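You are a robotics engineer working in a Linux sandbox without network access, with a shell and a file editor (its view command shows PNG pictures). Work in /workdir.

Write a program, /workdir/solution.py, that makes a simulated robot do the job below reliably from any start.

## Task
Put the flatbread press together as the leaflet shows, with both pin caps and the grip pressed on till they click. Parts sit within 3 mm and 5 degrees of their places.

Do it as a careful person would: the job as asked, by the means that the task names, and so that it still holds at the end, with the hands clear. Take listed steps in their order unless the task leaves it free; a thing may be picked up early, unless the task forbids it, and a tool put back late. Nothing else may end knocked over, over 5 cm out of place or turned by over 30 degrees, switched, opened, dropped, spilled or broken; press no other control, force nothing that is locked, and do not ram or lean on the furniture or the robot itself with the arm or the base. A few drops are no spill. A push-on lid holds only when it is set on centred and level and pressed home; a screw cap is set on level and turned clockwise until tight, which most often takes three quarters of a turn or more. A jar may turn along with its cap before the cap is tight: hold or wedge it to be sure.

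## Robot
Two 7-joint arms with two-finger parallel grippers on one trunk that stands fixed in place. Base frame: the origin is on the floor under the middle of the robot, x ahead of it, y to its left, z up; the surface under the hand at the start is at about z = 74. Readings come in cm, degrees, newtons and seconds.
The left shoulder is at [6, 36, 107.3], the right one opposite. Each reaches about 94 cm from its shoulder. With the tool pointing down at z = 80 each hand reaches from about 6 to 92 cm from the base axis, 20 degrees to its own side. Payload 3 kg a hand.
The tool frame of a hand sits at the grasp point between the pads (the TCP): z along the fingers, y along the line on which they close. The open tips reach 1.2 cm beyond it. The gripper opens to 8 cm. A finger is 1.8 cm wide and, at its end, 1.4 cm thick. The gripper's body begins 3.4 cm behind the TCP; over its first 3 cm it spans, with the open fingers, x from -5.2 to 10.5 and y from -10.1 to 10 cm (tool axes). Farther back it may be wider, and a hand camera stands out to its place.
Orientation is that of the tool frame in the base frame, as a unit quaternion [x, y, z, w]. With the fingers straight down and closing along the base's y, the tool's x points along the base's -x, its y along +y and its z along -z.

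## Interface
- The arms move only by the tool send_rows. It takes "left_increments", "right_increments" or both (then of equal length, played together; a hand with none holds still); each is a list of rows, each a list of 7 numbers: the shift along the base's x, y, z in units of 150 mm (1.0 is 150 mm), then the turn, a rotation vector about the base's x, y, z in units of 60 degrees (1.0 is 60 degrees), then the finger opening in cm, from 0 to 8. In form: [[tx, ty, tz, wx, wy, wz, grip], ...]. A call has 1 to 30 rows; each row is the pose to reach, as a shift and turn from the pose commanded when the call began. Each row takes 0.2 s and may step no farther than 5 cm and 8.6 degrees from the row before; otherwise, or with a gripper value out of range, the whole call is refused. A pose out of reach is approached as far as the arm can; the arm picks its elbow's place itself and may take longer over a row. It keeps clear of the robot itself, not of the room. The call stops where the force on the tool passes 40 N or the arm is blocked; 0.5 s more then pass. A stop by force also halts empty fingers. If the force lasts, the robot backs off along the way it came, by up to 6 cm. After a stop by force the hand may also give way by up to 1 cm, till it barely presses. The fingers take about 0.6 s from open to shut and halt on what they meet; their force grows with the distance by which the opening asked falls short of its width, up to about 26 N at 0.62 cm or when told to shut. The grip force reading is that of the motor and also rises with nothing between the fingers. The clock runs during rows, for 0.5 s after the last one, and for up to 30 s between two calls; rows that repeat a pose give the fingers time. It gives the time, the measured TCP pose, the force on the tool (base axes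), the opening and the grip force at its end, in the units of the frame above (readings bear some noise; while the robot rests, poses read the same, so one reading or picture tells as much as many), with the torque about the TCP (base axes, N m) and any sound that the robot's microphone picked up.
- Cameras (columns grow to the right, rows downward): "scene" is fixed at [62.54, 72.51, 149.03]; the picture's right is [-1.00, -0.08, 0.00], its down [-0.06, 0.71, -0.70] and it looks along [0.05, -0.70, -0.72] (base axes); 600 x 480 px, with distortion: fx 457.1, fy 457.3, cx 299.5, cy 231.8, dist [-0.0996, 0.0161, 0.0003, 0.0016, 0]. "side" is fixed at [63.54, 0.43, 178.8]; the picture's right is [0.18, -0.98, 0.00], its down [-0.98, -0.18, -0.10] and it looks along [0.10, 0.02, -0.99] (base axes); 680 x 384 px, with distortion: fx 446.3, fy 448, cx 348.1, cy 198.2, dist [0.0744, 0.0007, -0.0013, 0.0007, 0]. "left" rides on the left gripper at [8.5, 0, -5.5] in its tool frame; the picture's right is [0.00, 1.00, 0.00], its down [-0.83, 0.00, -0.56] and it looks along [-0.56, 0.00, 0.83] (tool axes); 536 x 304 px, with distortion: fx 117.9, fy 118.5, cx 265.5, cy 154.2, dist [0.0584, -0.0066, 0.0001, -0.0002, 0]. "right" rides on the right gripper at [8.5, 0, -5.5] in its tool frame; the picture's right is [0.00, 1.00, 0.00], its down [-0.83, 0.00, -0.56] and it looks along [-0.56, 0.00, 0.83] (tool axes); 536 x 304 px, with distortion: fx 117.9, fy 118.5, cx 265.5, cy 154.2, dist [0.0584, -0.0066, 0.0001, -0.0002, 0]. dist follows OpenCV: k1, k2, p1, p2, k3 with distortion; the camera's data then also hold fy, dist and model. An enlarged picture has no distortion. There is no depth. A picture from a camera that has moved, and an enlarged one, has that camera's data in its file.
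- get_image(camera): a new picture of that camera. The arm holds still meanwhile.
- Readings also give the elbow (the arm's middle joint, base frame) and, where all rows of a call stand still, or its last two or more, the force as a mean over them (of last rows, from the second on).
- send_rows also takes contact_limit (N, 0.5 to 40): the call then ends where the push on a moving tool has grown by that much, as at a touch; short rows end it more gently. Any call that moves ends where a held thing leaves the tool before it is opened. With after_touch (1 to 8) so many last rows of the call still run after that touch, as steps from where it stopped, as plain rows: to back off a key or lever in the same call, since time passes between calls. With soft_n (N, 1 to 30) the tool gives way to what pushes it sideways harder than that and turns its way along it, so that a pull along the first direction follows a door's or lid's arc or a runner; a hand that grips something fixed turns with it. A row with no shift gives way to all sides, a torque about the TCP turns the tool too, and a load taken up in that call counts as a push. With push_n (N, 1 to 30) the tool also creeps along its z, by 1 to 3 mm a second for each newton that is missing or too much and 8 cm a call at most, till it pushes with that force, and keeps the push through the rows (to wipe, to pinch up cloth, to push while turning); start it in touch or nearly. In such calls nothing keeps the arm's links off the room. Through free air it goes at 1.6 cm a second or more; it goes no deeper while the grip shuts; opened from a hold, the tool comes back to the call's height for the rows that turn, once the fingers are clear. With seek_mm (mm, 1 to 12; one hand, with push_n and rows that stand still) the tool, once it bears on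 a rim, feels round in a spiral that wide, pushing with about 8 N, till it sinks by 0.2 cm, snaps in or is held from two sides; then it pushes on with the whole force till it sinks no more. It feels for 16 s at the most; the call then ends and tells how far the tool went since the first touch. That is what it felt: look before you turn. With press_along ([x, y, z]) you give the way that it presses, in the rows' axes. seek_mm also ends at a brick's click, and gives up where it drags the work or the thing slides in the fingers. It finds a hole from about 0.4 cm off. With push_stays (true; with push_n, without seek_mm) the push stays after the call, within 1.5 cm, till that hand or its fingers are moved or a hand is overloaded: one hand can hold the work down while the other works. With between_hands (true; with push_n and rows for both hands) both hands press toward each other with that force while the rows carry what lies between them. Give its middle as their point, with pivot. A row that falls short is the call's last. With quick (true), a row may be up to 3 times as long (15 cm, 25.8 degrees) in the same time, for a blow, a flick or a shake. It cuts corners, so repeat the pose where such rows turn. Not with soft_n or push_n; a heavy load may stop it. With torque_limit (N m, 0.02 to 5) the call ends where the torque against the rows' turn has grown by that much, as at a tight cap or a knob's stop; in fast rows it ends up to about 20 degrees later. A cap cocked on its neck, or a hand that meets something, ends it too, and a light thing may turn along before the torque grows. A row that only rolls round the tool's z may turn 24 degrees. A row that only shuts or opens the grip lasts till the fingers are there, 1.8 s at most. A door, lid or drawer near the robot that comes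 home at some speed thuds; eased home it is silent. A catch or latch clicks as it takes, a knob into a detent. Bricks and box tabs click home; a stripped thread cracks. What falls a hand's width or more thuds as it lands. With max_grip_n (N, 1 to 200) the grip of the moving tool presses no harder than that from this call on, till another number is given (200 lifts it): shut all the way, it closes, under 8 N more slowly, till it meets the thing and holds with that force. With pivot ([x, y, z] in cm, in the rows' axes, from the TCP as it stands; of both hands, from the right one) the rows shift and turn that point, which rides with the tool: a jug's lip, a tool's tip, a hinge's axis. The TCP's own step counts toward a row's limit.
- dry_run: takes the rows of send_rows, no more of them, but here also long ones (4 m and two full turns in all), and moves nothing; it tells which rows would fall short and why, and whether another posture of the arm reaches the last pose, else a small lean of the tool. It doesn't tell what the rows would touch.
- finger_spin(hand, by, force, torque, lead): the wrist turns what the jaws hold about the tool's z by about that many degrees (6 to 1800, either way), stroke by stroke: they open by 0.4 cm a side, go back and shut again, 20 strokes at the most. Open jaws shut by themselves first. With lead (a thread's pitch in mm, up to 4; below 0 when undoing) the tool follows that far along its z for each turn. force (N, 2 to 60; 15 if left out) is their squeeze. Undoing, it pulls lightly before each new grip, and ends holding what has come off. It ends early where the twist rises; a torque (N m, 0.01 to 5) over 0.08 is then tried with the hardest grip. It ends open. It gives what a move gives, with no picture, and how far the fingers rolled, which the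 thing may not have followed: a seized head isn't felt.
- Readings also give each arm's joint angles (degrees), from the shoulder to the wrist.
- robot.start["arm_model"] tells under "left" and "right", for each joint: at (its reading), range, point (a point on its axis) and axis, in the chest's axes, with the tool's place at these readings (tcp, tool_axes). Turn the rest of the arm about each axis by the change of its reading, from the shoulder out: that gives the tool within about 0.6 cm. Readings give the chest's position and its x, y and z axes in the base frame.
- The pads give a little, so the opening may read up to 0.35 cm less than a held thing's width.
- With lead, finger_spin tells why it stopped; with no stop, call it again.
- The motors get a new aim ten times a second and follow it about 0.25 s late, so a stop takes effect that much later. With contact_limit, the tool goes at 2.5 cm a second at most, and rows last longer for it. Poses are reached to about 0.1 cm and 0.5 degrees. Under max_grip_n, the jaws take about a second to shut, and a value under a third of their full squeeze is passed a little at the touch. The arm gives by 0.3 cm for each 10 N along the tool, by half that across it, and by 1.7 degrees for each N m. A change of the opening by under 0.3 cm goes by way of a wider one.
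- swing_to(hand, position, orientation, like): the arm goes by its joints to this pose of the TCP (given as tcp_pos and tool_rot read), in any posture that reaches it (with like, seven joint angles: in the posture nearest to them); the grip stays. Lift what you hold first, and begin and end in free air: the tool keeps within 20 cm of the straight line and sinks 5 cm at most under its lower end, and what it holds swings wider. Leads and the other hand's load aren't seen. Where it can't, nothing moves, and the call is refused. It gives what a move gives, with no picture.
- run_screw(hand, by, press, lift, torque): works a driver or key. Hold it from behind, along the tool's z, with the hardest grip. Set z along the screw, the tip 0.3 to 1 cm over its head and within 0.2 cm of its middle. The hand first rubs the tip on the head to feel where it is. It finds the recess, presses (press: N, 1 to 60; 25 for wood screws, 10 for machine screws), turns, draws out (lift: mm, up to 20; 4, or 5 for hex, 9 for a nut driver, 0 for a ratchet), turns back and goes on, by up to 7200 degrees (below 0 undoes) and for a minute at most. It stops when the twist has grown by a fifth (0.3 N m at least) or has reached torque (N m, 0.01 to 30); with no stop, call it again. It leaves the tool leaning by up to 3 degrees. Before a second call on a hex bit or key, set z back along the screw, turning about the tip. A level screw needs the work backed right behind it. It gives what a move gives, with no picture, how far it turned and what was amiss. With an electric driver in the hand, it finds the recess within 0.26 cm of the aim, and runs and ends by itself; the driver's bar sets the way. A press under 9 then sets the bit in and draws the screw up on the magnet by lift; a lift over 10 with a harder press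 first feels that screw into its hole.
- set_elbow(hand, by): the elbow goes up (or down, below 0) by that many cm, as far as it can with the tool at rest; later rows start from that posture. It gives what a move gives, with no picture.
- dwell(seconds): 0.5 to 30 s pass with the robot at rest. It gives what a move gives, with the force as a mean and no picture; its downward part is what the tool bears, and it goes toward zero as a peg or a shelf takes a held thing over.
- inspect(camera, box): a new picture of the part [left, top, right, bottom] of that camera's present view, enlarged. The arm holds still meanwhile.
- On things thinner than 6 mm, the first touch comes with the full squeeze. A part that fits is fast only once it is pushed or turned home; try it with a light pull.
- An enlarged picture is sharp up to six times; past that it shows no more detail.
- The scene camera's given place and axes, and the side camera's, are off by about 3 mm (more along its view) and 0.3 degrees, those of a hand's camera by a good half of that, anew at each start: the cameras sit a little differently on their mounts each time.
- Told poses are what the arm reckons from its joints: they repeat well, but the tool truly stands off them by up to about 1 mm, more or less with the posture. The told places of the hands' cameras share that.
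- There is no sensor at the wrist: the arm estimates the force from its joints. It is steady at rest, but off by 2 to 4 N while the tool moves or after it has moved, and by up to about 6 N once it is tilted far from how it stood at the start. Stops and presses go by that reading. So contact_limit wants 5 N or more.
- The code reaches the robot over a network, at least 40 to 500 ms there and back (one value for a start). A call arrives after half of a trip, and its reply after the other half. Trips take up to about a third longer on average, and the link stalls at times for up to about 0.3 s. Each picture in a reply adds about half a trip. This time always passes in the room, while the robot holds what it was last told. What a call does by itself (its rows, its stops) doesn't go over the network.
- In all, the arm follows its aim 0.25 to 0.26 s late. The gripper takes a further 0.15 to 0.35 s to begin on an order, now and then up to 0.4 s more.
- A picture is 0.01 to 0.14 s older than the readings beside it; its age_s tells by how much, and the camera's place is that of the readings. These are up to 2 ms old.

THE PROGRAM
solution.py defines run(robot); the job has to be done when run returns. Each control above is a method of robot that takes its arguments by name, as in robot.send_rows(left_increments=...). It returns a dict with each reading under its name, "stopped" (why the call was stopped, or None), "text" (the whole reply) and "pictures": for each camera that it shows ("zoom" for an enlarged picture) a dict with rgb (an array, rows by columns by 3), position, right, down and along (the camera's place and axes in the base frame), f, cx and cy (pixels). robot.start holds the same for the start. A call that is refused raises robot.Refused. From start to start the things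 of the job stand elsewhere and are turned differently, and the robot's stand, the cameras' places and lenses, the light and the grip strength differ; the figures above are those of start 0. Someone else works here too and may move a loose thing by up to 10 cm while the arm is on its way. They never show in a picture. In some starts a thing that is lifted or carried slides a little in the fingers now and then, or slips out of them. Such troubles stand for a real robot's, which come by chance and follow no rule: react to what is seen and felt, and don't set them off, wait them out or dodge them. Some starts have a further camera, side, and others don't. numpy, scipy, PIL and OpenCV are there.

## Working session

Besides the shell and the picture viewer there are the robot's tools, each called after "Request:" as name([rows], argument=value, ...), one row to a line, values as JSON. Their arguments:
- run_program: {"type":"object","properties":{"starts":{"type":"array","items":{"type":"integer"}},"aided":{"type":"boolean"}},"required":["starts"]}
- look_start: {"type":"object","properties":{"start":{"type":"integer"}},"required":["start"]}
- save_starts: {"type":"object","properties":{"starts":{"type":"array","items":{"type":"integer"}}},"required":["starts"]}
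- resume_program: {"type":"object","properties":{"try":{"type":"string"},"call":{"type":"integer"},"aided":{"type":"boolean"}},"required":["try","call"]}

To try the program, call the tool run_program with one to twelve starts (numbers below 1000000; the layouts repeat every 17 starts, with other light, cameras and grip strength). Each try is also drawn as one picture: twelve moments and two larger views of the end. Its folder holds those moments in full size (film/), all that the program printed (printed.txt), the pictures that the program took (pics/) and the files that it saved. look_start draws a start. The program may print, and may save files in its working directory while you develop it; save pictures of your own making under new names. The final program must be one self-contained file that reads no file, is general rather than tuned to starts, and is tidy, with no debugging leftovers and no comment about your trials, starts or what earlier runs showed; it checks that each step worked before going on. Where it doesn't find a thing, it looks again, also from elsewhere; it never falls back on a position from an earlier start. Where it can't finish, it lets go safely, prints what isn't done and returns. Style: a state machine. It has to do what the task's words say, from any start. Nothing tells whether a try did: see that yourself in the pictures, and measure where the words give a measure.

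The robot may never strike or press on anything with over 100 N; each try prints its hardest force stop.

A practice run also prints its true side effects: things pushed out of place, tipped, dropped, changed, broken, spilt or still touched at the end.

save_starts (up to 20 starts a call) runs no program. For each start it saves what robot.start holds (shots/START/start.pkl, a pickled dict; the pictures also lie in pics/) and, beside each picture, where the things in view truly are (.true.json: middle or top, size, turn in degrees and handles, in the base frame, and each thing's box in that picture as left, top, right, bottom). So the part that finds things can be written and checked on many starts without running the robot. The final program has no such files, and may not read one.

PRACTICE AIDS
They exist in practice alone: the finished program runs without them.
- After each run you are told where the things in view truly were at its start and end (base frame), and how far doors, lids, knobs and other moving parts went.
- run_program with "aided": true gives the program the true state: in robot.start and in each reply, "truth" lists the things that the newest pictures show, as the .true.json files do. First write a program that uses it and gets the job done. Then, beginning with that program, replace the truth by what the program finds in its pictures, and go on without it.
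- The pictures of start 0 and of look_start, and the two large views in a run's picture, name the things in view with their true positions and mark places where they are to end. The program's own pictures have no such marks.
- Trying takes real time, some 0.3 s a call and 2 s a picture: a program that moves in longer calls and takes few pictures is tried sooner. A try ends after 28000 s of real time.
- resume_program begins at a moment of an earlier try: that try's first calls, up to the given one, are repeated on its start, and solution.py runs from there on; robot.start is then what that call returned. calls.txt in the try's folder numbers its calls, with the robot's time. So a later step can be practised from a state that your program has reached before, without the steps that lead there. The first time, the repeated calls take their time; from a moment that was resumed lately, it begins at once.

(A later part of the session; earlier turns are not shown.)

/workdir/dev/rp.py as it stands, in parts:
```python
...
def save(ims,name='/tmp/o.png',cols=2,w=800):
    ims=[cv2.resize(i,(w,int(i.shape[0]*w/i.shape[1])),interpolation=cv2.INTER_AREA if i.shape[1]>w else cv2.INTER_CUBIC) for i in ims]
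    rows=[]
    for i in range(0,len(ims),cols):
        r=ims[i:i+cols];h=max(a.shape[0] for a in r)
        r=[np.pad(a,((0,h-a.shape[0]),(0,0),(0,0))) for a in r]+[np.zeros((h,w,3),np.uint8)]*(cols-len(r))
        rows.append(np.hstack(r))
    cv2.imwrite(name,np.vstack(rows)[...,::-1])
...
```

Request:
run_program(starts=[177,178,179,180,181,182,183,184,185,186,187,188])

```text
start 177: the program ran to its end; ended at 423 s after 231 calls; force stops 0; side effects: none; picture: runs/041_start177/film.png
truly, at the start (base frame, cm): press plate middle [66.6, 28.5, 76.0], turned -3.0 degrees; press lever middle [69.6, -13.6, 77.0], turned -77.0 degrees; hinge pin middle [70.4, -25.7, 77.0], turned -82.0 degrees; hinge pin middle [63.1, -27.4, 77.0], turned -82.0 degrees; pin cap middle [81.3, 19.5, 76.6], turned 90.0 degrees; pin cap middle [81.2, 26.5, 76.6], turned 90.0 degrees; lever grip middle [78.9, -21.7, 77.0], turned -77.0 degrees; parts board middle [71.1, -20.9, 75.5], turned -77.0 degrees; press base middle [72.0, 3.5, 77.8], turned -90.0 degrees
truly, at the end (base frame, cm): press plate middle [73.8, 3.5, 78.0], turned -90.0 degrees; press lever middle [71.5, 3.6, 80.6], turned -90.0 degrees; hinge pin middle [82.4, 3.4, 77.5], turned -180.0 degrees; hinge pin middle [61.6, 3.4, 80.5], turned -2.0 degrees; pin cap middle [61.6, 7.2, 80.5], turned 0.0 degrees; pin cap middle [82.4, 7.2, 77.5], turned -180.0 degrees; lever grip middle [82.0, 3.6, 80.6], turned -90.0 degrees; parts board middle [71.1, -20.9, 75.5], turned -77.0 degrees; cap rest middle [81.3, 22.9, 75.1], turned -90.0 degrees; press base middle [72.0, 3.5, 77.8], turned -90.0 degrees
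The plate is in place.
The plate's pin is in place.
The plate's pin cap is in place.
The lever is in place.
The lever's pin is in place.
The lever's pin cap is in place.
The grip is in place.
The press is put together.

start 178: the program ran to its end; ended at 499 s after 244 calls; force stops 0; side effects: none; picture: runs/041_start178/film.png
truly, at the start (base frame, cm): press plate middle [66.9, 27.6, 76.0], turned 126.0 degrees; press lever middle [76.5, -14.9, 77.0], turned -109.0 degrees; hinge pin middle [70.7, -25.6, 77.0], turned -114.0 degrees; hinge pin middle [63.6, -23.2, 77.0], turned -114.0 degrees; pin cap middle [84.8, 23.5, 76.6], turned 85.0 degrees; pin cap middle [85.4, 30.5, 76.6], turned 85.0 degrees; lever grip middle [80.1, -26.7, 77.0], turned -109.0 degrees; parts board middle [73.8, -21.9, 75.5], turned -109.0 degrees; press base middle [72.0, 3.5, 77.8], turned -90.0 degrees; cap rest middle [85.1, 27.0, 75.1], turned -95.0 degrees
truly, at the end (base frame, cm): press plate middle [73.7, 3.5, 78.0], turned -90.0 degrees; press lever middle [71.5, 3.5, 80.6], turned -90.0 degrees; hinge pin middle [82.4, 3.3, 77.5], turned -180.0 degrees; hinge pin middle [61.6, 3.3, 80.5], turned -2.0 degrees; pin cap middle [61.6, 7.1, 80.5], turned 0.0 degrees; pin cap middle [82.4, 7.1, 77.5], turned -180.0 degrees; lever grip middle [82.0, 3.5, 80.6], turned -90.0 degrees; parts board middle [73.8, -21.9, 75.5], turned -109.0 degrees; cap rest middle [84.9, 26.9, 75.1], turned -96.0 degrees; press base middle [72.0, 3.5, 77.8], turned -90.0 degrees
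Trouble: the fingers closed to 0.0 cm, which is not the plate.
The plate is in place.
The plate's pin is in place.
The plate's pin cap is in place.
The lever is in place.
The lever's pin is in place.
The lever's pin cap is in place.
The grip is in place.
The press is put together.

start 179: the program ran to its end; ended at 401 s after 219 calls; force stops 0; side effects: none; picture: runs/041_start179/film.png
truly, at the start (base frame, cm): press plate middle [69.2, 30.1, 76.0], turned 6.0 degrees; press lever middle [74.1, -19.8, 77.0], turned -105.0 degrees; hinge pin middle [69.1, -31.0, 77.0], turned -110.0 degrees; hinge pin middle [61.8, -29.1, 77.0], turned -110.0 degrees; pin cap middle [83.5, 13.8, 76.6], turned 84.0 degrees; pin cap middle [84.3, 20.7, 76.6], turned 84.0 degrees; lever grip middle [78.6, -31.4, 77.0], turned -105.0 degrees; parts board middle [72.0, -27.0, 75.5], turned -105.0 degrees; cap rest middle [83.9, 17.3, 75.1], turned -96.0 degrees; press base middle [72.0, -1.5, 77.8], turned -90.0 degrees
truly, at the end (base frame, cm): press plate middle [73.8, -1.5, 78.0], turned -90.0 degrees; press lever middle [71.5, -1.5, 80.6], turned -90.0 degrees; hinge pin middle [82.4, -1.6, 77.5], turned -180.0 degrees; hinge pin middle [61.6, -1.6, 80.6], turned 179.0 degrees; pin cap middle [82.4, 2.2, 77.5], turned -180.0 degrees; pin cap middle [61.6, 2.2, 80.6], turned 0.0 degrees; lever grip middle [82.0, -1.6, 80.6], turned -90.0 degrees; parts board middle [71.9, -27.1, 75.5], turned -105.0 degrees; cap rest middle [83.9, 17.2, 75.1], turned -96.0 degrees
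The plate is in place.
The plate's pin is in place.
The plate's pin cap is in place.
The lever is in place.
The lever's pin is in place.
The lever's pin cap is in place.
The grip is in place.
The press is put together.

start 180: the program ran to its end; ended at 484 s after 274 calls; force stops 0; side effects: none; picture: runs/041_start180/film.png
truly, at the start (base frame, cm): press plate middle [67.6, 39.0, 76.0], turned 71.0 degrees; press lever middle [74.5, -5.5, 77.0], turned -90.0 degrees; hinge pin middle [72.5, -17.6, 77.0], turned -96.0 degrees; hinge pin middle [65.0, -17.5, 77.0], turned -96.0 degrees; pin cap middle [85.4, 33.2, 76.6], turned 87.0 degrees; pin cap middle [85.8, 40.2, 76.6], turned 87.0 degrees; lever grip middle [81.8, -15.6, 77.0], turned -90.0 degrees; parts board middle [74.3, -13.0, 75.5], turned -90.0 degrees
truly, at the end (base frame, cm): press plate middle [73.7, 13.5, 78.0], turned -90.0 degrees; press lever middle [71.5, 13.5, 80.6], turned -90.0 degrees; hinge pin middle [61.6, 13.3, 80.5], turned -2.0 degrees; hinge pin middle [82.4, 13.3, 77.5], turned -2.0 degrees; pin cap middle [82.4, 17.1, 77.5], turned 0.0 degrees; pin cap middle [61.6, 17.1, 80.5], turned 0.0 degrees; lever grip middle [82.0, 13.5, 80.6], turned -90.0 degrees; cap rest middle [85.3, 36.7, 75.1], turned -89.0 degrees; press base middle [72.0, 13.5, 77.8], turned -90.0 degrees; parts board middle [74.3, -13.0, 75.5], turned -90.0 degrees
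Trouble: the plate lies where no hand can take it.
Trouble: no plate lies where a hand can take it.
The plate is in place.
The plate's pin is in place.
The plate's pin cap is in place.
The lever is in place.
The lever's pin is in place.
The lever's pin cap is in place.
The grip is in place.
The press is put together.

start 181: the program ran to its end; ended at 377 s after 224 calls; force stops 0; side effects: none; picture: runs/041_start181/film.png
truly, at the start (base frame, cm): press plate middle [67.2, 26.3, 76.0], turned -45.0 degrees; press lever middle [71.0, -23.0, 77.0], turned -94.0 degrees; hinge pin middle [68.2, -34.9, 77.0], turned -99.0 degrees; hinge pin middle [60.7, -34.4, 77.0], turned -99.0 degrees; pin cap middle [84.7, 20.4, 76.6], turned 93.0 degrees; pin cap middle [84.3, 27.4, 76.6], turned 93.0 degrees; lever grip middle [77.6, -33.5, 77.0], turned -94.0 degrees; press base middle [72.0, -1.5, 77.8], turned -90.0 degrees; cap rest middle [84.5, 23.9, 75.1], turned -87.0 degrees; parts board middle [70.3, -30.5, 75.5], turned -94.0 degrees
truly, at the end (base frame, cm): press plate middle [73.8, -1.5, 78.0], turned -90.0 degrees; press lever middle [71.5, -1.4, 80.6], turned -90.0 degrees; hinge pin middle [61.6, -1.6, 80.5], turned 0.0 degrees; hinge pin middle [82.4, -1.7, 77.5], turned 180.0 degrees; pin cap middle [61.6, 2.2, 80.5], turned 0.0 degrees; pin cap middle [82.4, 2.1, 77.5], turned 180.0 degrees; lever grip middle [82.0, -1.3, 80.6], turned -90.0 degrees; parts board middle [70.3, -30.5, 75.5], turned -94.0 degrees; cap rest middle [84.4, 23.8, 75.1], turned -88.0 degrees
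The plate is in place.
The plate's pin is in place.
The plate's pin cap is in place.
The lever is in place.
The lever's pin is in place.
The lever's pin cap is in place.
The grip is in place.
The press is put together.

start 182: the program ran to its end; ended at 402 s after 238 calls; force stops 0; side effects: none; picture: runs/041_start182/film.png
truly, at the start (base frame, cm): press plate middle [67.0, 25.9, 76.0], turned -158.0 degrees; press lever middle [79.0, -16.6, 77.0], turned -103.0 degrees; hinge pin middle [74.4, -27.9, 77.0], turned -109.0 degrees; hinge pin middle [67.1, -26.2, 77.0], turned -109.0 degrees; pin cap middle [84.6, 17.3, 76.6], turned 103.0 degrees; pin cap middle [83.1, 24.1, 76.6], turned 103.0 degrees; lever grip middle [83.9, -28.0, 77.0], turned -103.0 degrees; press base middle [72.0, 3.5, 77.8], turned -90.0 degrees
truly, at the end (base frame, cm): press plate middle [73.8, 3.4, 78.0], turned -90.0 degrees; press lever middle [71.5, 3.6, 80.6], turned -90.0 degrees; hinge pin middle [61.6, 3.3, 80.5], turned -180.0 degrees; hinge pin middle [82.4, 3.3, 77.5], turned -180.0 degrees; pin cap middle [82.4, 7.1, 77.5], turned -180.0 degrees; pin cap middle [61.6, 7.1, 80.5], turned 0.0 degrees; lever grip middle [82.0, 3.6, 80.6], turned -90.0 degrees; parts board middle [77.1, -23.9, 75.5], turned -103.0 degrees; cap rest middle [84.0, 20.7, 75.1], turned -79.0 degrees; press base middle [72.0, 3.5, 77.8], turned -90.0 degrees
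The plate is in place.
The plate's pin is in place.
The plate's pin cap is in place.
The lever is in place.
The lever's pin is in place.
The lever's pin cap is in place.
The grip is in place.
The press is put together.

start 183: the program ran to its end; ended at 458 s after 232 calls; force stops 0; side effects: none; picture: runs/041_start183/film.png
truly, at the start (base frame, cm): press plate middle [68.4, 36.3, 76.0], turned 162.0 degrees; press lever middle [72.6, -16.9, 77.0], turned -69.0 degrees; hinge pin middle [75.0, -28.9, 77.0], turned -75.0 degrees; hinge pin middle [67.9, -31.5, 77.0], turned -75.0 degrees; pin cap middle [83.1, 22.6, 76.6], turned 83.0 degrees; pin cap middle [83.9, 29.6, 76.6], turned 83.0 degrees; lever grip middle [82.9, -23.7, 77.0], turned -69.0 degrees; top block middle [74.0, 93.5, 75.0], turned -90.0 degrees; parts board middle [75.0, -24.0, 75.5], turned -69.0 degrees
truly, at the end (base frame, cm): press plate middle [73.8, 3.5, 78.0], turned -90.0 degrees; press lever middle [71.5, 3.6, 80.6], turned -90.0 degrees; hinge pin middle [82.4, 3.3, 77.5], turned -180.0 degrees; hinge pin middle [61.6, 3.4, 80.5], turned -2.0 degrees; pin cap middle [61.6, 7.2, 80.5], turned 0.0 degrees; pin cap middle [82.4, 7.1, 77.5], turned 180.0 degrees; lever grip middle [82.0, 3.6, 80.6], turned -90.0 degrees; parts board middle [75.0, -24.0, 75.5], turned -69.0 degrees; cap rest middle [83.3, 26.1, 75.1], turned -98.0 degrees; press base middle [72.0, 3.5, 77.8], turned -90.0 degrees
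The plate is in place.
The plate's pin is in place.
The plate's pin cap is in place.
The lever is in place.
The lever's pin is in place.
The lever's pin cap is in place.
The grip is in place.
The press is put together.

start 184: the program ran to its end; ended at 397 s after 243 calls; force stops 0; side effects: none; picture: runs/041_start184/film.png
truly, at the start (base frame, cm): press plate middle [68.8, 33.4, 76.0], turned -170.0 degrees; press lever middle [75.2, -15.7, 77.0], turned -64.0 degrees; hinge pin middle [78.8, -27.4, 77.0], turned -69.0 degrees; hinge pin middle [72.0, -30.7, 77.0], turned -69.0 degrees; pin cap middle [83.4, 26.3, 76.6], turned 64.0 degrees; pin cap middle [86.5, 32.6, 76.6], turned 64.0 degrees; lever grip middle [86.2, -21.5, 77.0], turned -64.0 degrees; cap rest middle [84.9, 29.5, 75.1], turned -116.0 degrees; press base middle [72.0, 3.5, 77.8], turned -90.0 degrees; parts board middle [78.3, -22.6, 75.5], turned -64.0 degrees
truly, at the end (base frame, cm): press plate middle [73.8, 3.5, 78.0], turned -90.0 degrees; press lever middle [71.5, 3.6, 80.6], turned -90.0 degrees; hinge pin middle [82.4, 3.4, 77.5], turned -180.0 degrees; hinge pin middle [61.6, 3.4, 80.6], turned -175.0 degrees; pin cap middle [82.4, 7.2, 77.5], turned -180.0 degrees; pin cap middle [61.6, 7.2, 80.6], turned 0.0 degrees; lever grip middle [82.0, 3.6, 80.6], turned -90.0 degrees; parts board middle [78.3, -22.6, 75.5], turned -64.0 degrees; cap rest middle [84.9, 29.5, 75.1], turned -116.0 degrees; press base middle [72.0, 3.5, 77.8], turned -90.0 degrees
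The plate is in place.
The plate's pin is in place.
The plate's pin cap is in place.
The lever is in place.
The lever's pin is in place.
The lever's pin cap is in place.
The grip is in place.
The press is put together.

start 185: the program ran to its end; ended at 514 s after 264 calls; force stops 0; side effects: none; picture: runs/041_start185/film.png
truly, at the start (base frame, cm): press plate middle [64.0, 26.9, 76.0], turned 122.0 degrees; press lever middle [76.6, -19.5, 77.0], turned -98.0 degrees; hinge pin middle [73.1, -31.2, 77.0], turned -103.0 degrees; hinge pin middle [65.6, -30.2, 77.0], turned -103.0 degrees; pin cap middle [85.1, 25.3, 76.6], turned 72.0 degrees; pin cap middle [87.3, 32.0, 76.6], turned 72.0 degrees; lever grip middle [82.5, -30.4, 77.0], turned -98.0 degrees; press base middle [72.0, 3.5, 77.8], turned -90.0 degrees; parts board middle [75.4, -26.9, 75.5], turned -98.0 degrees; cap rest middle [86.2, 28.7, 75.1], turned -108.0 degrees
truly, at the end (base frame, cm): press plate middle [73.8, 3.5, 78.0], turned -90.0 degrees; press lever middle [71.5, 3.6, 80.6], turned -90.0 degrees; hinge pin middle [82.4, 3.3, 77.5], turned -180.0 degrees; hinge pin middle [61.6, 3.3, 80.5], turned -2.0 degrees; pin cap middle [82.4, 7.1, 77.5], turned -180.0 degrees; pin cap middle [61.6, 7.1, 80.5], turned 0.0 degrees; lever grip middle [82.0, 3.7, 80.6], turned -90.0 degrees; parts board middle [75.4, -26.9, 75.5], turned -98.0 degrees; cap rest middle [86.2, 28.7, 75.1], turned -109.0 degrees; press base middle [72.0, 3.5, 77.8], turned -90.0 degrees
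Trouble: the plate is not where it was last seen.
The plate is in place.
The plate's pin is in place.
The plate's pin cap is in place.
The lever is in place.
The lever's pin is in place.
The lever's pin cap is in place.
The grip is in place.
The press is put together.

start 186: the program ran to its end; ended at 396 s after 236 calls; force stops 0; side effects: none; picture: runs/041_start186/film.png
truly, at the start (base frame, cm): press plate middle [66.6, 19.6, 76.0], turned -93.0 degrees; press lever middle [75.8, -17.3, 77.0], turned -102.0 degrees; hinge pin middle [71.4, -28.7, 77.0], turned -107.0 degrees; hinge pin middle [64.1, -27.2, 77.0], turned -107.0 degrees; pin cap middle [85.0, 15.6, 76.6], turned 97.0 degrees; pin cap middle [84.1, 22.5, 76.6], turned 97.0 degrees; lever grip middle [80.9, -28.6, 77.0], turned -102.0 degrees; press base middle [72.0, -1.5, 77.8], turned -90.0 degrees; parts board middle [74.0, -24.6, 75.5], turned -102.0 degrees
truly, at the end (base frame, cm): press plate middle [73.8, -1.5, 78.0], turned -90.0 degrees; press lever middle [71.5, -1.4, 80.6], turned -90.0 degrees; hinge pin middle [82.4, -1.6, 77.5], turned 180.0 degrees; hinge pin middle [61.6, -1.6, 80.5], turned -2.0 degrees; pin cap middle [61.6, 2.2, 80.5], turned 0.0 degrees; pin cap middle [82.4, 2.2, 77.5], turned 180.0 degrees; lever grip middle [82.0, -1.4, 80.6], turned -90.0 degrees; parts board middle [74.1, -24.6, 75.5], turned -102.0 degrees; cap rest middle [84.2, 19.0, 75.1], turned -80.0 degrees
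The plate is in place.
The plate's pin is in place.
The plate's pin cap is in place.
The lever is in place.
The lever's pin is in place.
The lever's pin cap is in place.
The grip is in place.
The press is put together.

start 187: the program ran to its end; ended at 425 s after 240 calls; force stops 0; side effects: none; picture: runs/041_start187/film.png
truly, at the start (base frame, cm): press plate middle [68.3, 33.1, 76.0], turned -96.0 degrees; press lever middle [79.2, -12.2, 77.0], turned -117.0 degrees; hinge pin middle [71.9, -22.0, 77.0], turned -123.0 degrees; hinge pin middle [65.2, -18.5, 77.0], turned -123.0 degrees; pin cap middle [83.2, 23.8, 76.6], turned 89.0 degrees; pin cap middle [83.3, 30.8, 76.6], turned 89.0 degrees; lever grip middle [81.1, -24.4, 77.0], turned -117.0 degrees; parts board middle [75.5, -18.7, 75.5], turned -117.0 degrees; press base middle [72.0, 8.5, 77.8], turned -90.0 degrees; cap rest middle [83.3, 27.3, 75.1], turned -91.0 degrees
truly, at the end (base frame, cm): press plate middle [73.7, 8.5, 78.0], turned -90.0 degrees; press lever middle [71.5, 8.6, 80.6], turned -90.0 degrees; hinge pin middle [61.6, 8.3, 80.5], turned -1.0 degrees; hinge pin middle [82.4, 8.4, 77.5], turned -180.0 degrees; pin cap middle [61.6, 12.1, 80.5], turned 0.0 degrees; pin cap middle [82.4, 12.2, 77.5], turned 179.0 degrees; lever grip middle [82.0, 8.6, 80.6], turned -90.0 degrees; parts board middle [75.5, -18.8, 75.5], turned -117.0 degrees; cap rest middle [83.3, 27.3, 75.1], turned -90.0 degrees; press base middle [72.0, 8.5, 77.8], turned -90.0 degrees
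The plate is in place.
The plate's pin is in place.
The plate's pin cap is in place.
The lever is in place.
The lever's pin is in place.
The lever's pin cap is in place.
The grip is in place.
The press is put together.

start 188: the program ran to its end; ended at 404 s after 243 calls; force stops 0; side effects: none; picture: runs/041_start188/film.png
truly, at the start (base frame, cm): press plate middle [65.0, 30.5, 76.0], turned 161.0 degrees; press lever middle [74.1, -13.5, 77.0], turned -68.0 degrees; hinge pin middle [76.8, -25.4, 77.0], turned -74.0 degrees; hinge pin middle [69.8, -28.2, 77.0], turned -74.0 degrees; pin cap middle [84.3, 31.6, 76.6], turned 109.0 degrees; pin cap middle [82.0, 38.2, 76.6], turned 109.0 degrees; lever grip middle [84.6, -20.1, 77.0], turned -68.0 degrees; cap rest middle [83.2, 34.9, 75.1], turned -71.0 degrees; press base middle [72.0, 8.5, 77.8], turned -90.0 degrees
truly, at the end (base frame, cm): press plate middle [73.8, 8.5, 78.0], turned -90.0 degrees; press lever middle [71.5, 8.5, 80.6], turned -90.0 degrees; hinge pin middle [82.4, 8.3, 77.5], turned 180.0 degrees; hinge pin middle [61.6, 8.3, 80.5], turned -179.0 degrees; pin cap middle [61.6, 12.1, 80.5], turned 0.0 degrees; pin cap middle [82.4, 12.1, 77.5], turned 180.0 degrees; lever grip middle [82.0, 8.4, 80.6], turned -90.0 degrees; cap rest middle [83.2, 34.9, 75.1], turned -71.0 degrees; parts board middle [76.7, -20.6, 75.5], turned -68.0 degrees; press base middle [72.0, 8.5, 77.8], turned -90.0 degrees
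The plate is in place.
The plate's pin is in place.
The plate's pin cap is in place.
The lever is in place.
The lever's pin is in place.
The lever's pin cap is in place.
The grip is in place.
The press is put together.
```

```bash
cd /workdir && for s in 178 180 185; do echo "== $s"; ls runs/041_start$s; head -60 runs/041_start$s/calls.txt | cut -c1-220; done
```

```text
== 178
calls.txt
film
film.png
pics
printed.txt
solution.py
1 1.3 s dwell
2 1.8 s get_image
3 3.5 s dwell
4 4.0 s get_image
5 6.5 s send_rows
6 6.9 s inspect
7 7.6 s inspect
8 9.3 s send_rows
9 9.8 s inspect
10 10.5 s inspect
11 13.2 s send_rows
12 13.7 s inspect
13 14.3 s inspect
14 16.1 s send_rows
15 16.6 s inspect
16 17.2 s inspect
17 49.0 s send_rows
18 51.2 s send_rows
19 51.6 s inspect
20 53.4 s send_rows
21 53.8 s inspect
22 55.8 s send_rows
23 57.5 s send_rows
24 61.9 s send_rows
25 63.5 s send_rows
26 64.7 s send_rows
27 65.8 s send_rows
28 67.8 s send_rows
29 69.5 s send_rows
30 71.3 s send_rows
31 71.8 s inspect
32 73.7 s send_rows
33 74.1 s inspect
34 79.0 s send_rows
35 80.9 s send_rows
36 85.3 s send_rows
37 86.8 s send_rows
38 88.6 s send_rows
39 89.0 s inspect
40 95.1 s send_rows
41 97.7 s send_rows
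42 98.2 s inspect
43 99.8 s send_rows
44 102.0 s send_rows
45 103.7 s send_rows
46 104.2 s inspect
47 109.0 s send_rows
48 111.8 s send_rows
49 112.9 s send_rows
50 114.9 s send_rows
51 116.6 s send_rows
52 118.2 s send_rows
53 120.1 s send_rows
54 120.6 s inspect
55 122.2 s send_rows
56 122.7 s inspect
57 130.3 s send_rows
58 131.7 s send_rows
59 134.8 s send_rows
60 135.2 s inspect
== 180
calls.txt
film
film.png
pics
printed.txt
solution.py
1 1.1 s dwell
2 1.2 s get_image
3 2.4 s dwell
4 2.5 s get_image
5 4.4 s send_rows
6 4.5 s inspect
7 4.8 s inspect
8 6.3 s send_rows
9 6.4 s inspect
10 6.6 s inspect
11 9.1 s send_rows
12 9.2 s inspect
13 9.4 s inspect
14 10.7 s send_rows
15 10.8 s inspect
16 11.0 s inspect
17 43.5 s send_rows
18 45.3 s send_rows
19 45.5 s inspect
20 46.8 s send_rows
21 46.9 s inspect
22 59.4 s send_rows
23 59.5 s inspect
24 60.6 s send_rows
25 60.7 s inspect
26 67.2 s send_rows
27 68.0 s send_rows
28 68.9 s send_rows
29 70.4 s send_rows
30 71.2 s send_rows
31 72.0 s send_rows
32 77.5 s send_rows
33 77.6 s inspect
34 79.6 s send_rows
35 79.7 s inspect
36 79.9 s inspect
37 82.8 s send_rows
38 82.9 s inspect
39 84.2 s send_rows
40 84.3 s inspect
41 84.5 s inspect
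42 113.1 s send_rows
43 115.2 s send_rows
44 115.3 s inspect
45 116.5 s send_rows
46 116.6 s inspect
47 118.0 s send_rows
48 120.4 s send_rows
49 124.4 s send_rows
50 125.6 s send_rows
51 127.0 s send_rows
52 127.2 s inspect
53 132.6 s send_rows
54 132.7 s inspect
55 133.8 s send_rows
56 135.6 s send_rows
57 136.8 s send_rows
58 136.9 s inspect
59 138.0 s send_rows
60 138.2 s inspect
== 185
calls.txt
film
film.png
pics
printed.txt
solution.py
1 1.2 s dwell
2 1.5 s get_image
3 2.9 s dwell
4 3.2 s get_image
5 5.1 s send_rows
6 6.1 s send_rows
7 6.4 s inspect
8 6.9 s inspect
9 8.4 s send_rows
10 8.8 s inspect
11 9.2 s inspect
12 11.2 s send_rows
13 12.2 s send_rows
14 12.5 s inspect
15 12.9 s inspect
16 14.9 s send_rows
17 15.2 s inspect
18 15.7 s inspect
19 49.1 s send_rows
20 51.3 s send_rows
21 51.6 s inspect
22 53.0 s send_rows
23 53.3 s inspect
24 62.6 s send_rows
25 64.3 s send_rows
26 65.3 s send_rows
27 67.7 s send_rows
28 68.0 s inspect
29 69.6 s send_rows
30 69.9 s inspect
31 70.4 s inspect
32 73.5 s send_rows
33 73.9 s inspect
34 75.5 s send_rows
35 75.8 s inspect
36 76.2 s inspect
37 100.6 s send_rows
38 102.7 s send_rows
39 103.0 s inspect
40 104.3 s send_rows
41 104.7 s inspect
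42 106.4 s send_rows
43 108.0 s send_rows
44 112.2 s send_rows
45 113.7 s send_rows
46 115.2 s send_rows
47 115.6 s inspect
48 121.6 s send_rows
49 123.8 s send_rows
50 124.1 s inspect
51 125.5 s send_rows
52 127.6 s send_rows
53 129.0 s send_rows
54 129.4 s inspect
55 130.8 s send_rows
56 131.1 s inspect
57 132.5 s send_rows
58 132.9 s inspect
59 134.3 s send_rows
60 134.6 s inspect
```

View /workdir/runs/041_start178/film.png

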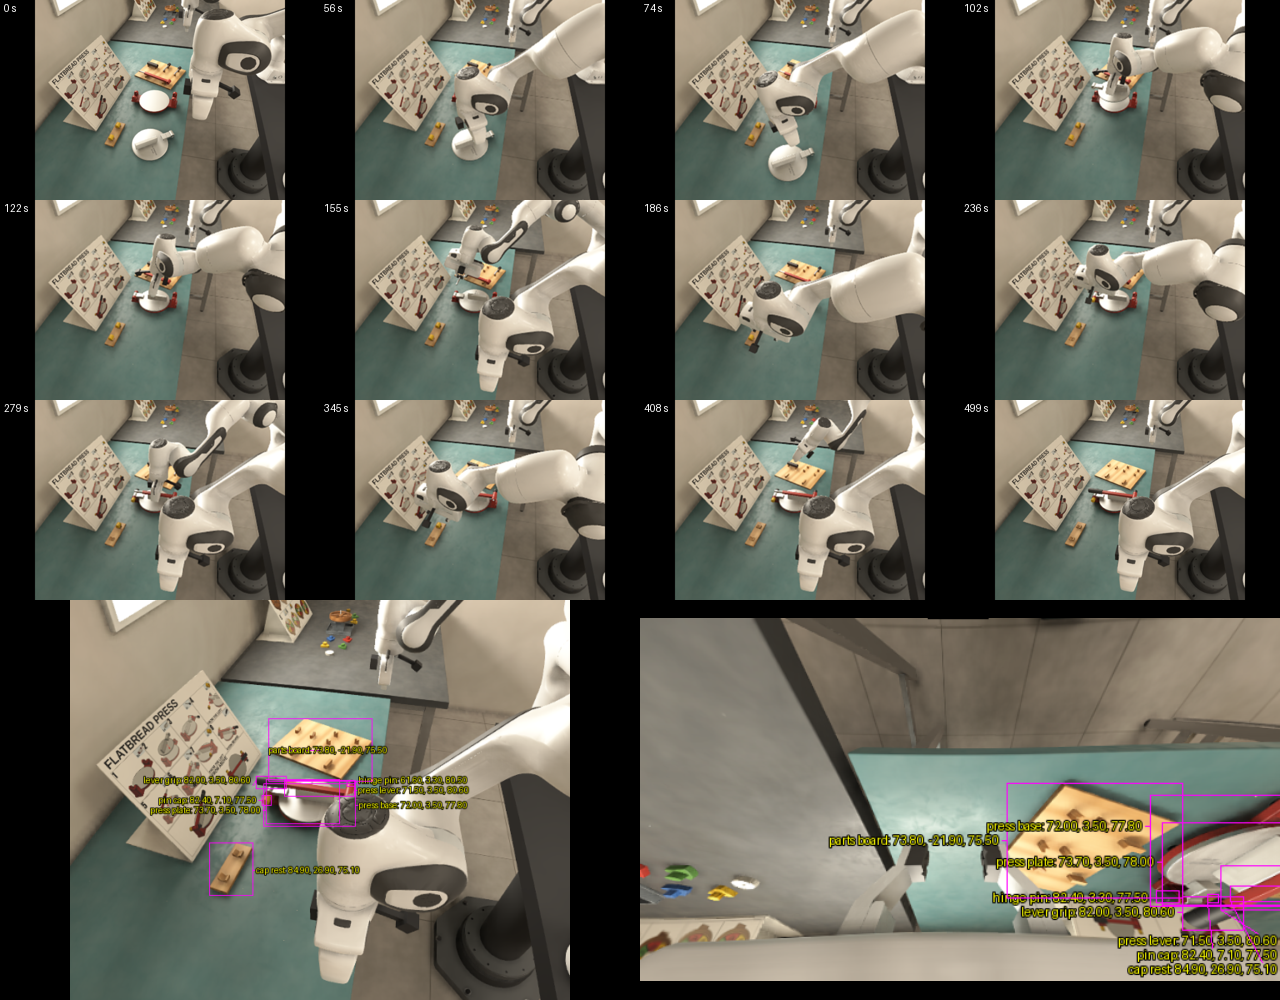

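View /workdir/runs/041_start180/film.png

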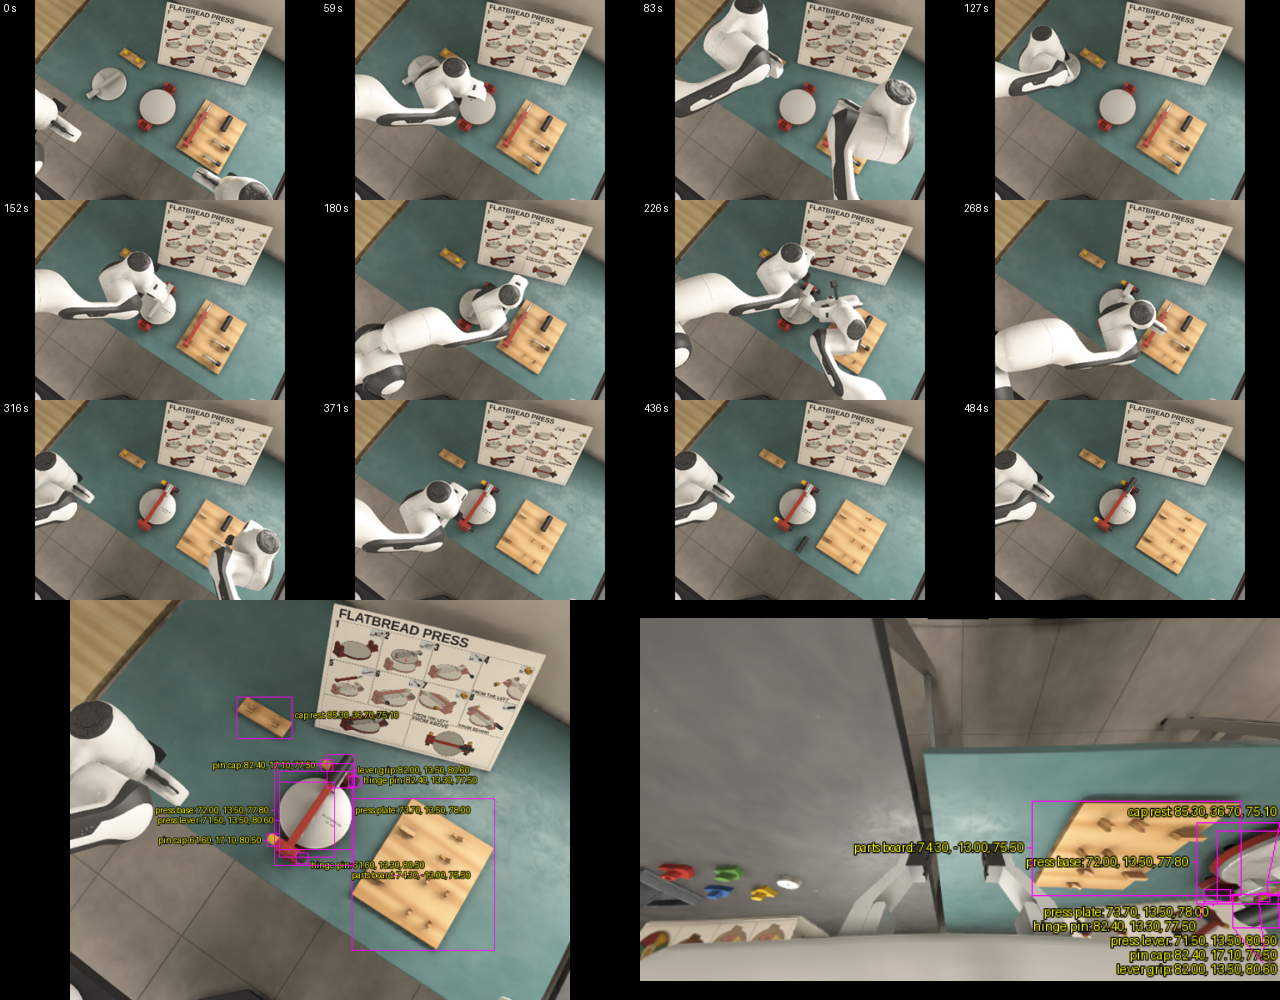

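View /workdir/runs/041_start185/film.png

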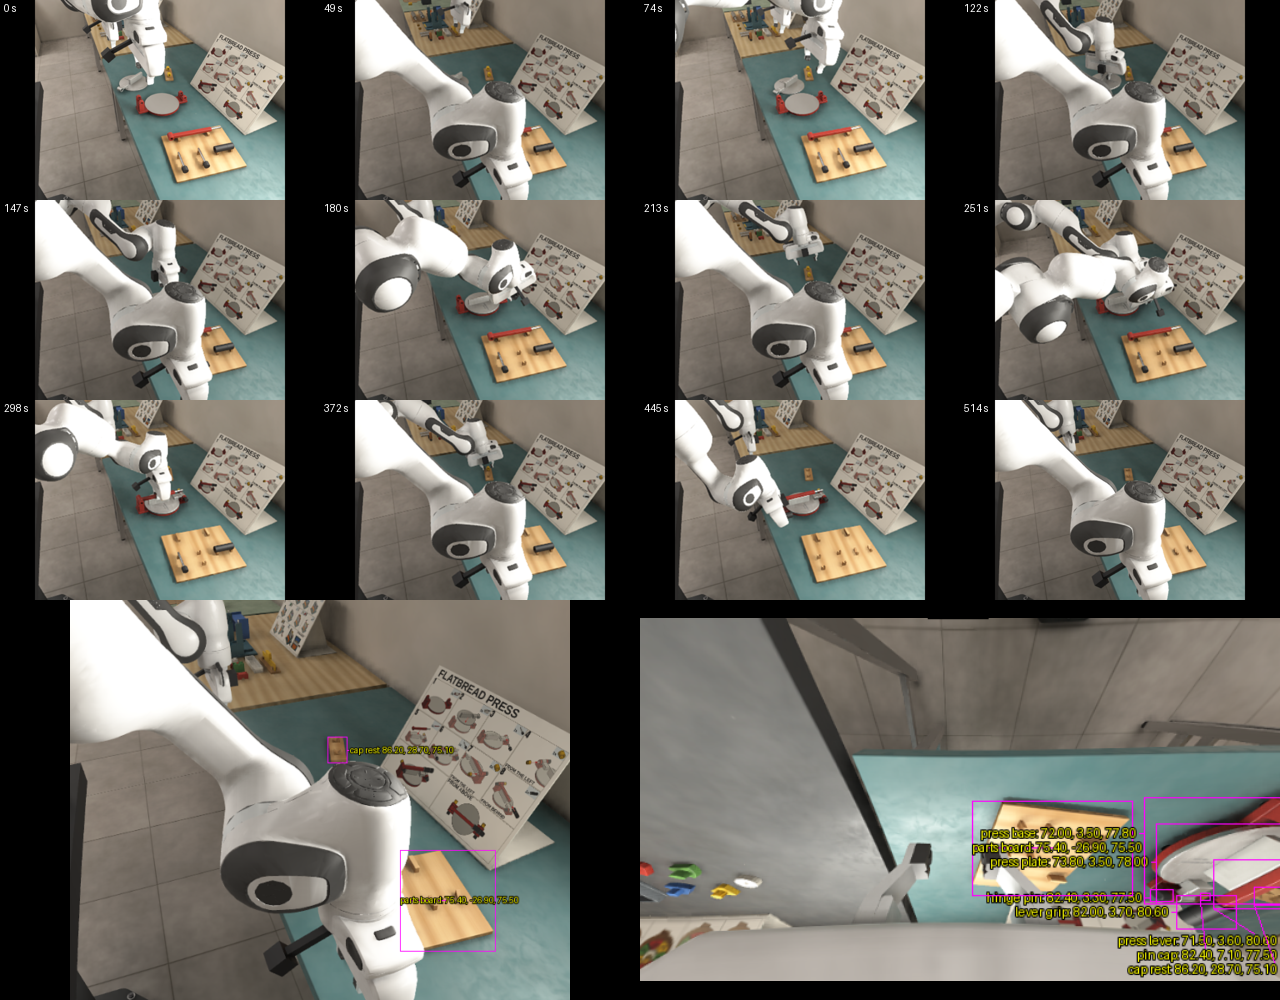

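```bash
cd /workdir && grep -n "no hand can take\|where a hand can take\|not where it was last seen" solution.py; ls runs/041_start180/pics | head -50
```

```text
1080:            raise Lost(f"the {kind.name} is not where it was last seen")
1126:            raise Lost("the base is not where it was last seen")
1242:            raise Lost(f"no {self.step.kind.name} lies where a hand can take it")
1256:                raise Trouble(f"the {self.part.kind.name} lies where no hand can take it")
000_left.json
000_left.png
000_right.json
000_right.png
000_scene.json
000_scene.png
000_side.json
000_side.png
002_left.json
002_left.png
004_right.json
004_right.png
006_zoom.json
006_zoom.png
007_zoom.json
007_zoom.png
010_zoom.json
010_zoom.png
011_zoom.json
011_zoom.png
013_zoom.json
013_zoom.png
014_zoom.json
014_zoom.png
016_zoom.json
016_zoom.png
017_zoom.json
017_zoom.png
021_zoom.json
021_zoom.png
023_zoom.json
023_zoom.png
026_zoom.json
026_zoom.png
028_zoom.json
028_zoom.png
038_zoom.json
038_zoom.png
040_zoom.json
040_zoom.png
041_zoom.json
041_zoom.png
044_zoom.json
044_zoom.png
046_zoom.json
046_zoom.png
047_zoom.json
047_zoom.png
051_zoom.json
051_zoom.png
```

```bash
cd /workdir && sed -n 1060,1130p solution.py && sed -n 1195,1330p solution.py
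```

```text
        """Fits a part as resting the way it commonly does, unless it clearly leans otherwise."""
        free = fit_lying(pictures, kind, guess, self.others())
        on_its_tip = kind is PIN and free.pose[2, 3] < TABLE + PIN.height
        resting = best_fit(fit_lying(pictures, kind, raised(free.pose, height), self.others(), slope=5 * on_its_tip)
                           for height in (0, 0.5))
        return resting if resting.quality > free.quality - 0.08 else free

    def measure_part(self, pictures):
        """Measures the part where it is thought to be, or else wherever the pictures show it."""
        kinds = (LEVER, TOPPLED_LEVER) if self.step.kind is LEVER else (self.step.kind,)
        fits = {kind: self.fit_part(pictures, kind, self.part.pose) for kind in kinds}
        if best_fit(fits.values()).quality < 0.75:
            found = self.search(pictures, self.step.kind)
            for kind in kinds if found.quality else ():
                fit = self.fit_part(pictures, kind, found.pose)
                if fit.quality > fits[kind].quality + 0.1 * (fits[kind].quality > GOOD_FIT):
                    fits[kind] = fit
        kind = max(kinds, key=lambda each: fits[each].quality)
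        pose, quality, *_ = fits[kind]
        if quality < GOOD_FIT - 0.03 * min(self.troubles, 5):
            raise Lost(f"the {kind.name} is not where it was last seen")
        pose = raised(pose, max(TABLE - apply(pose, kind.solids[0].skin(1.0))[:, 2].min(), 0))
        self.part.kind, self.part.pose = kind, along(pose[:3, 3], pose[:3, 0]) if kind.stroke else pose
        if kind.seam:
            self.find_mouth(pictures)

    def find_mouth(self, pictures):
        """Turns a cap or the grip so that its x points out of its mouth."""
        poses = (self.part.pose, self.part.pose @ turn(Z, 180))
        for self.part.pose in sorted(poses, key=lambda pose: mouth_evidence(pictures, self.part.kind, pose)):
            if self.shortfall() < self.part.kind.stroke:
                break

    def measure_load(self, picture):
        """Finds how the part sits in the fingers; tells whether it was found.

        A pin's slope hardly shows in one picture, so it counts as unchanged unless it clearly is not.
        """
        def fit_sagged(sag, play):
            return fit_pose([picture], load.kind.solids, arm.pose @ turn(Y, sag) @ load.pose,
                            (0.1, 0.05, 0.1 * play, 0, 1.5 * play, 0.5), self.others(), spacing=0.15)

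        arm, load = self.arm, self.arm.load
        best = fit_sagged(0, 0.2) if load.kind is PIN else Fit()
        for sag in SAGS[:1] if load.kind is CAP else SAGS:
            fit = fit_sagged(sag, 1.0)
            if fit.quality > best.quality + 0.15 and fit.quality * fit.seen > best.quality * best.seen:
                best = fit
            if best.quality > 0.7:
                break
        if best.quality > 0.45:
            load.pose = inverse(arm.pose) @ best.pose
        return best.quality > 0.45

    def measure_press(self, pictures, play=1.0):
        """Measures the base; with more play if much of it is in view and yet it fits poorly."""
        def fit_with(share):
            return fit_pose(pictures, BASE.solids, self.base.pose, share * np.array((0.5, 0.5, 0, 0, 0, 2)),
                            self.others(self.base), 0.3 + 0.6 * share, 0.15)

        fit = fit_with(play)
        if fit.quality < 0.7 and fit.seen > 100:
            fit = best_fit([fit, fit_with(play + 0.45)])
        if fit.quality > 0.5 and fit.seen > 45:
            self.move_press(fit.pose)
        elif play == 1 or fit.seen > 100:
            raise Lost("the base is not where it was last seen")

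    def measure_hinged(self, pictures, kind):
        """Finds how a pinned part has swung aside within the play of its hinge."""
        part = self.fitted_part(kind)
            if self.calibrated.issuperset(free) and self.recognise(near, far):
                self.lost_track = False
                return self.carry if self.arm.load else self.choose
        raise Trouble("the base or the next part is not to be seen")

    def recognise(self, near, far):
        """Finds all things anew; tells whether the base and the next part are among them."""
        leaflet = best_fit(seek([picture], LEAFLET, (), ()) for picture in far)
        leaflets = [Thing(LEAFLET, leaflet.pose)] if leaflet.quality > GOOD_FIT else []
        for picture in near:
            picture.screens += solids_of(leaflets)
        fitted = placed(solids_of(self.fitted), inverse(self.base.pose))
        fit = seek(near, dataclasses.replace(BASE, solids=BASE.solids + fitted), (), ())
        unmoved = fit.quality and apart(fit.pose, self.base.pose)[0] < 2
        if fit.quality < (0.3 if unmoved else GOOD_FIT):
            return False
        self.move_press(fit.pose)
        if self.arm.load:
            return True
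        self.part, self.loose = None, leaflets
        parts = sorted((step.kind for step in STEPS[len(self.fitted):]), key=lambda kind: kind is PIN)
        for kind in (*parts, BOARD, REST):
            fit = self.search(near, kind)
            if fit.quality > GOOD_FIT:
                self.loose.append(Thing(kind, self.under_parts(fit.pose) if kind is BOARD else fit.pose))
        return not parts or any(thing.kind is self.step.kind for thing in self.loose)

    def under_parts(self, pose):
        """The board's pose, turned the way round that puts its cradles under the parts."""
        def gap(pose):
            middles = apply(pose, [solid.pose[:3, 3] for solid in BOARD.solids[1:]])
            return np.min([solid.distance(middles) for solid in self.others()], axis=0).clip(0, 3).sum()

        return min(pose, pose @ turn(Z, 180), key=gap)

    def choose(self):
        """Picks out the part for the next step."""
        if len(self.fitted) == len(STEPS):
            return self.true_up
        parts = [thing for thing in self.loose if thing.kind.name == self.step.kind.name]
        if not parts:
            return self.survey
        for part in parts:
            if part.kind.seam and part.pose[:3, 0] @ self.home()[:3, 0] < 0:
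                part.pose = part.pose @ turn(Z, 180)
        plans = [(plan, part) for part in parts for plan in [self.plan_part(part, 0.8)] if plan]
        if not plans:
            raise Lost(f"no {self.step.kind.name} lies where a hand can take it")
        self.plan, self.part = min(plans, key=lambda entry: entry[0].cost)
        return self.approach

    def approach(self):
        """Goes over the part and measures it from close by."""
        for _ in range(2):
            self.arm, hover = self.plan.arm, hovering(self.plan.tool)
            self.send_away(self.other_arm(self.arm))
            self.measure_part(self.two_views(hover, solids_of([self.part])))
            if not self.part.kind.seam and self.shortfall() < 3.5:
                return self.accept
            self.plan = self.plan_part(self.part)
            if not self.plan:
                raise Trouble(f"the {self.part.kind.name} lies where no hand can take it")
            if self.plan.arm is self.arm and apart(hover, hovering(self.plan.tool))[1] < 40:
                break
        return self.pick

    def pick(self):
        """Takes the part, a little higher each time the fingers also catch its cradle."""
        arm = self.arm = self.plan.arm
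        tool, kind = self.plan.tool, self.part.kind
        self.send_away(self.other_arm(arm))
        self.travel(arm, hovering(tool))
        arm.set_fingers(kind.width + FINGER_ROOM)
        arrived = arm.move(tool, 0.5, touch=8)
        tips_reach_axis = arm.pose[2, 3] < (tool @ inverse(self.plan.grasp))[2, 3] + 1.25
        if not arrived and not tips_reach_axis:
            self.shunned.append(tool)
            raise Trouble(f"the hand met something on its way down to the {kind.name}")
        arm.set_fingers(0.0)
        for _ in range(3):
            if kind.width + 0.1 < arm.gap < kind.width + 0.6:
                arm.set_fingers(kind.width + FINGER_ROOM)
                arm.move(arm.aim @ shift(z=-0.12))
                arm.set_fingers(0.0)
        if abs(arm.gap - kind.width) > 0.15:
            self.shunned.append(tool)
            raise Trouble(f"the fingers closed to {arm.gap} cm, which is not the {kind.name}")
        arm.load = Thing(kind, inverse(arm.aim) @ tool @ inverse(self.plan.grasp))
        if self.shortfall() < kind.stroke and not self.pull_off():
            return self.release
        arm.move(raised(arm.aim, 3.5), 1.0)
        self.misses = 0
        return self.carry

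    def hand_over(self):
        """Passes a lever that was taken while it lay on its side to the other hand."""
        giver, taker = self.arm, self.other_arm(self.arm)
        way = easiest(giver, offering_ways(giver, inverse(giver.load.pose)))
        if not way.poses:
            return self.lay_down
        self.travel(giver, way.poses[0])
        self.look_at_load()
        grasp = upright(4.5, 0, LEVER.depths[0])
        tool = giver.pose @ giver.load.pose @ turn(X, 90 * giver.sign) @ grasp
        self.travel(taker, tool @ shift(z=-10))
        taker.set_fingers(LEVER.width + 2 * FINGER_ROOM)
        if taker.move(tool, 0.5, touch=8):
            taker.set_fingers(0.0)
        if abs(taker.gap - LEVER.width) < 0.25:
            self.arm, self.part.kind, taker.load = taker, LEVER, Thing(LEVER, inverse(grasp))
            self.plan = Plan(0.0, taker, self.part.pose @ grasp, grasp)
        spare = self.other_arm(self.arm)
        spare.set_fingers(LEVER.width + 2 * FINGER_ROOM)
        spare.move(spare.aim @ shift(z=-14))
        if spare is taker:
            raise Trouble("the other hand did not get hold of the lever")
        return self.carry

    def carry(self):
        """Brings the part over its place and measures the press from there."""
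        arm, kind = self.arm, self.part.kind
        self.send_away(self.other_arm(arm))
        found = self.look_at_load()
        if kind is TOPPLED_LEVER:
            return self.hand_over
        self.way = easiest(arm, fitting_ways(kind, inverse(arm.load.pose), self.home()), kind.width, self.others())
        if not found or not self.way.poses:
            return self.lay_down
        views = []
        for x, y, z in kind.lookouts:
            lookouts = (shift(x - back, y * arm.sign, z) @ self.way.poses[0] for back in range(0, 10, 2))
            self.travel(arm, min(lookouts, key=lambda pose: arm.strain(pose) == math.inf))
            views.append(self.look_past_load(around(solids_of([self.base]), 0.5)))
        self.measure_press(views)
        if kind is GRIP:
            self.measure_hinged(views, LEVER)
```

```bash
cd /workdir && python3 - <<'E'
from PIL import Image
ims=[Image.open(f'runs/041_start180/pics/{n}_zoom.png').convert('RGB') for n in ['021','023','026','028']]
ims=[i.resize((600,int(600*i.height/i.width))) for i in ims]
h=max(i.height for i in ims)
o=Image.new('RGB',(1200,2*h))
for k,i in enumerate(ims): o.paste(i,((k%2)*600,(k//2)*h))
o.save('/tmp/s180.png')
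E
awk '$2>405 && $2<445' runs/041_start180/calls.txt
```

```text
227 406.3 s send_rows
228 407.9 s send_rows
229 408.0 s inspect
230 409.1 s send_rows
231 409.2 s inspect
232 412.4 s send_rows
233 413.6 s send_rows
234 417.5 s send_rows
235 418.7 s send_rows
236 420.1 s send_rows
237 420.2 s inspect
238 423.9 s send_rows
239 424.7 s send_rows
240 427.5 s send_rows
241 428.7 s send_rows
242 430.6 s send_rows
243 435.7 s send_rows
244 439.1 s send_rows
245 441.2 s send_rows
246 441.3 s inspect
247 442.6 s send_rows
248 442.8 s inspect
```

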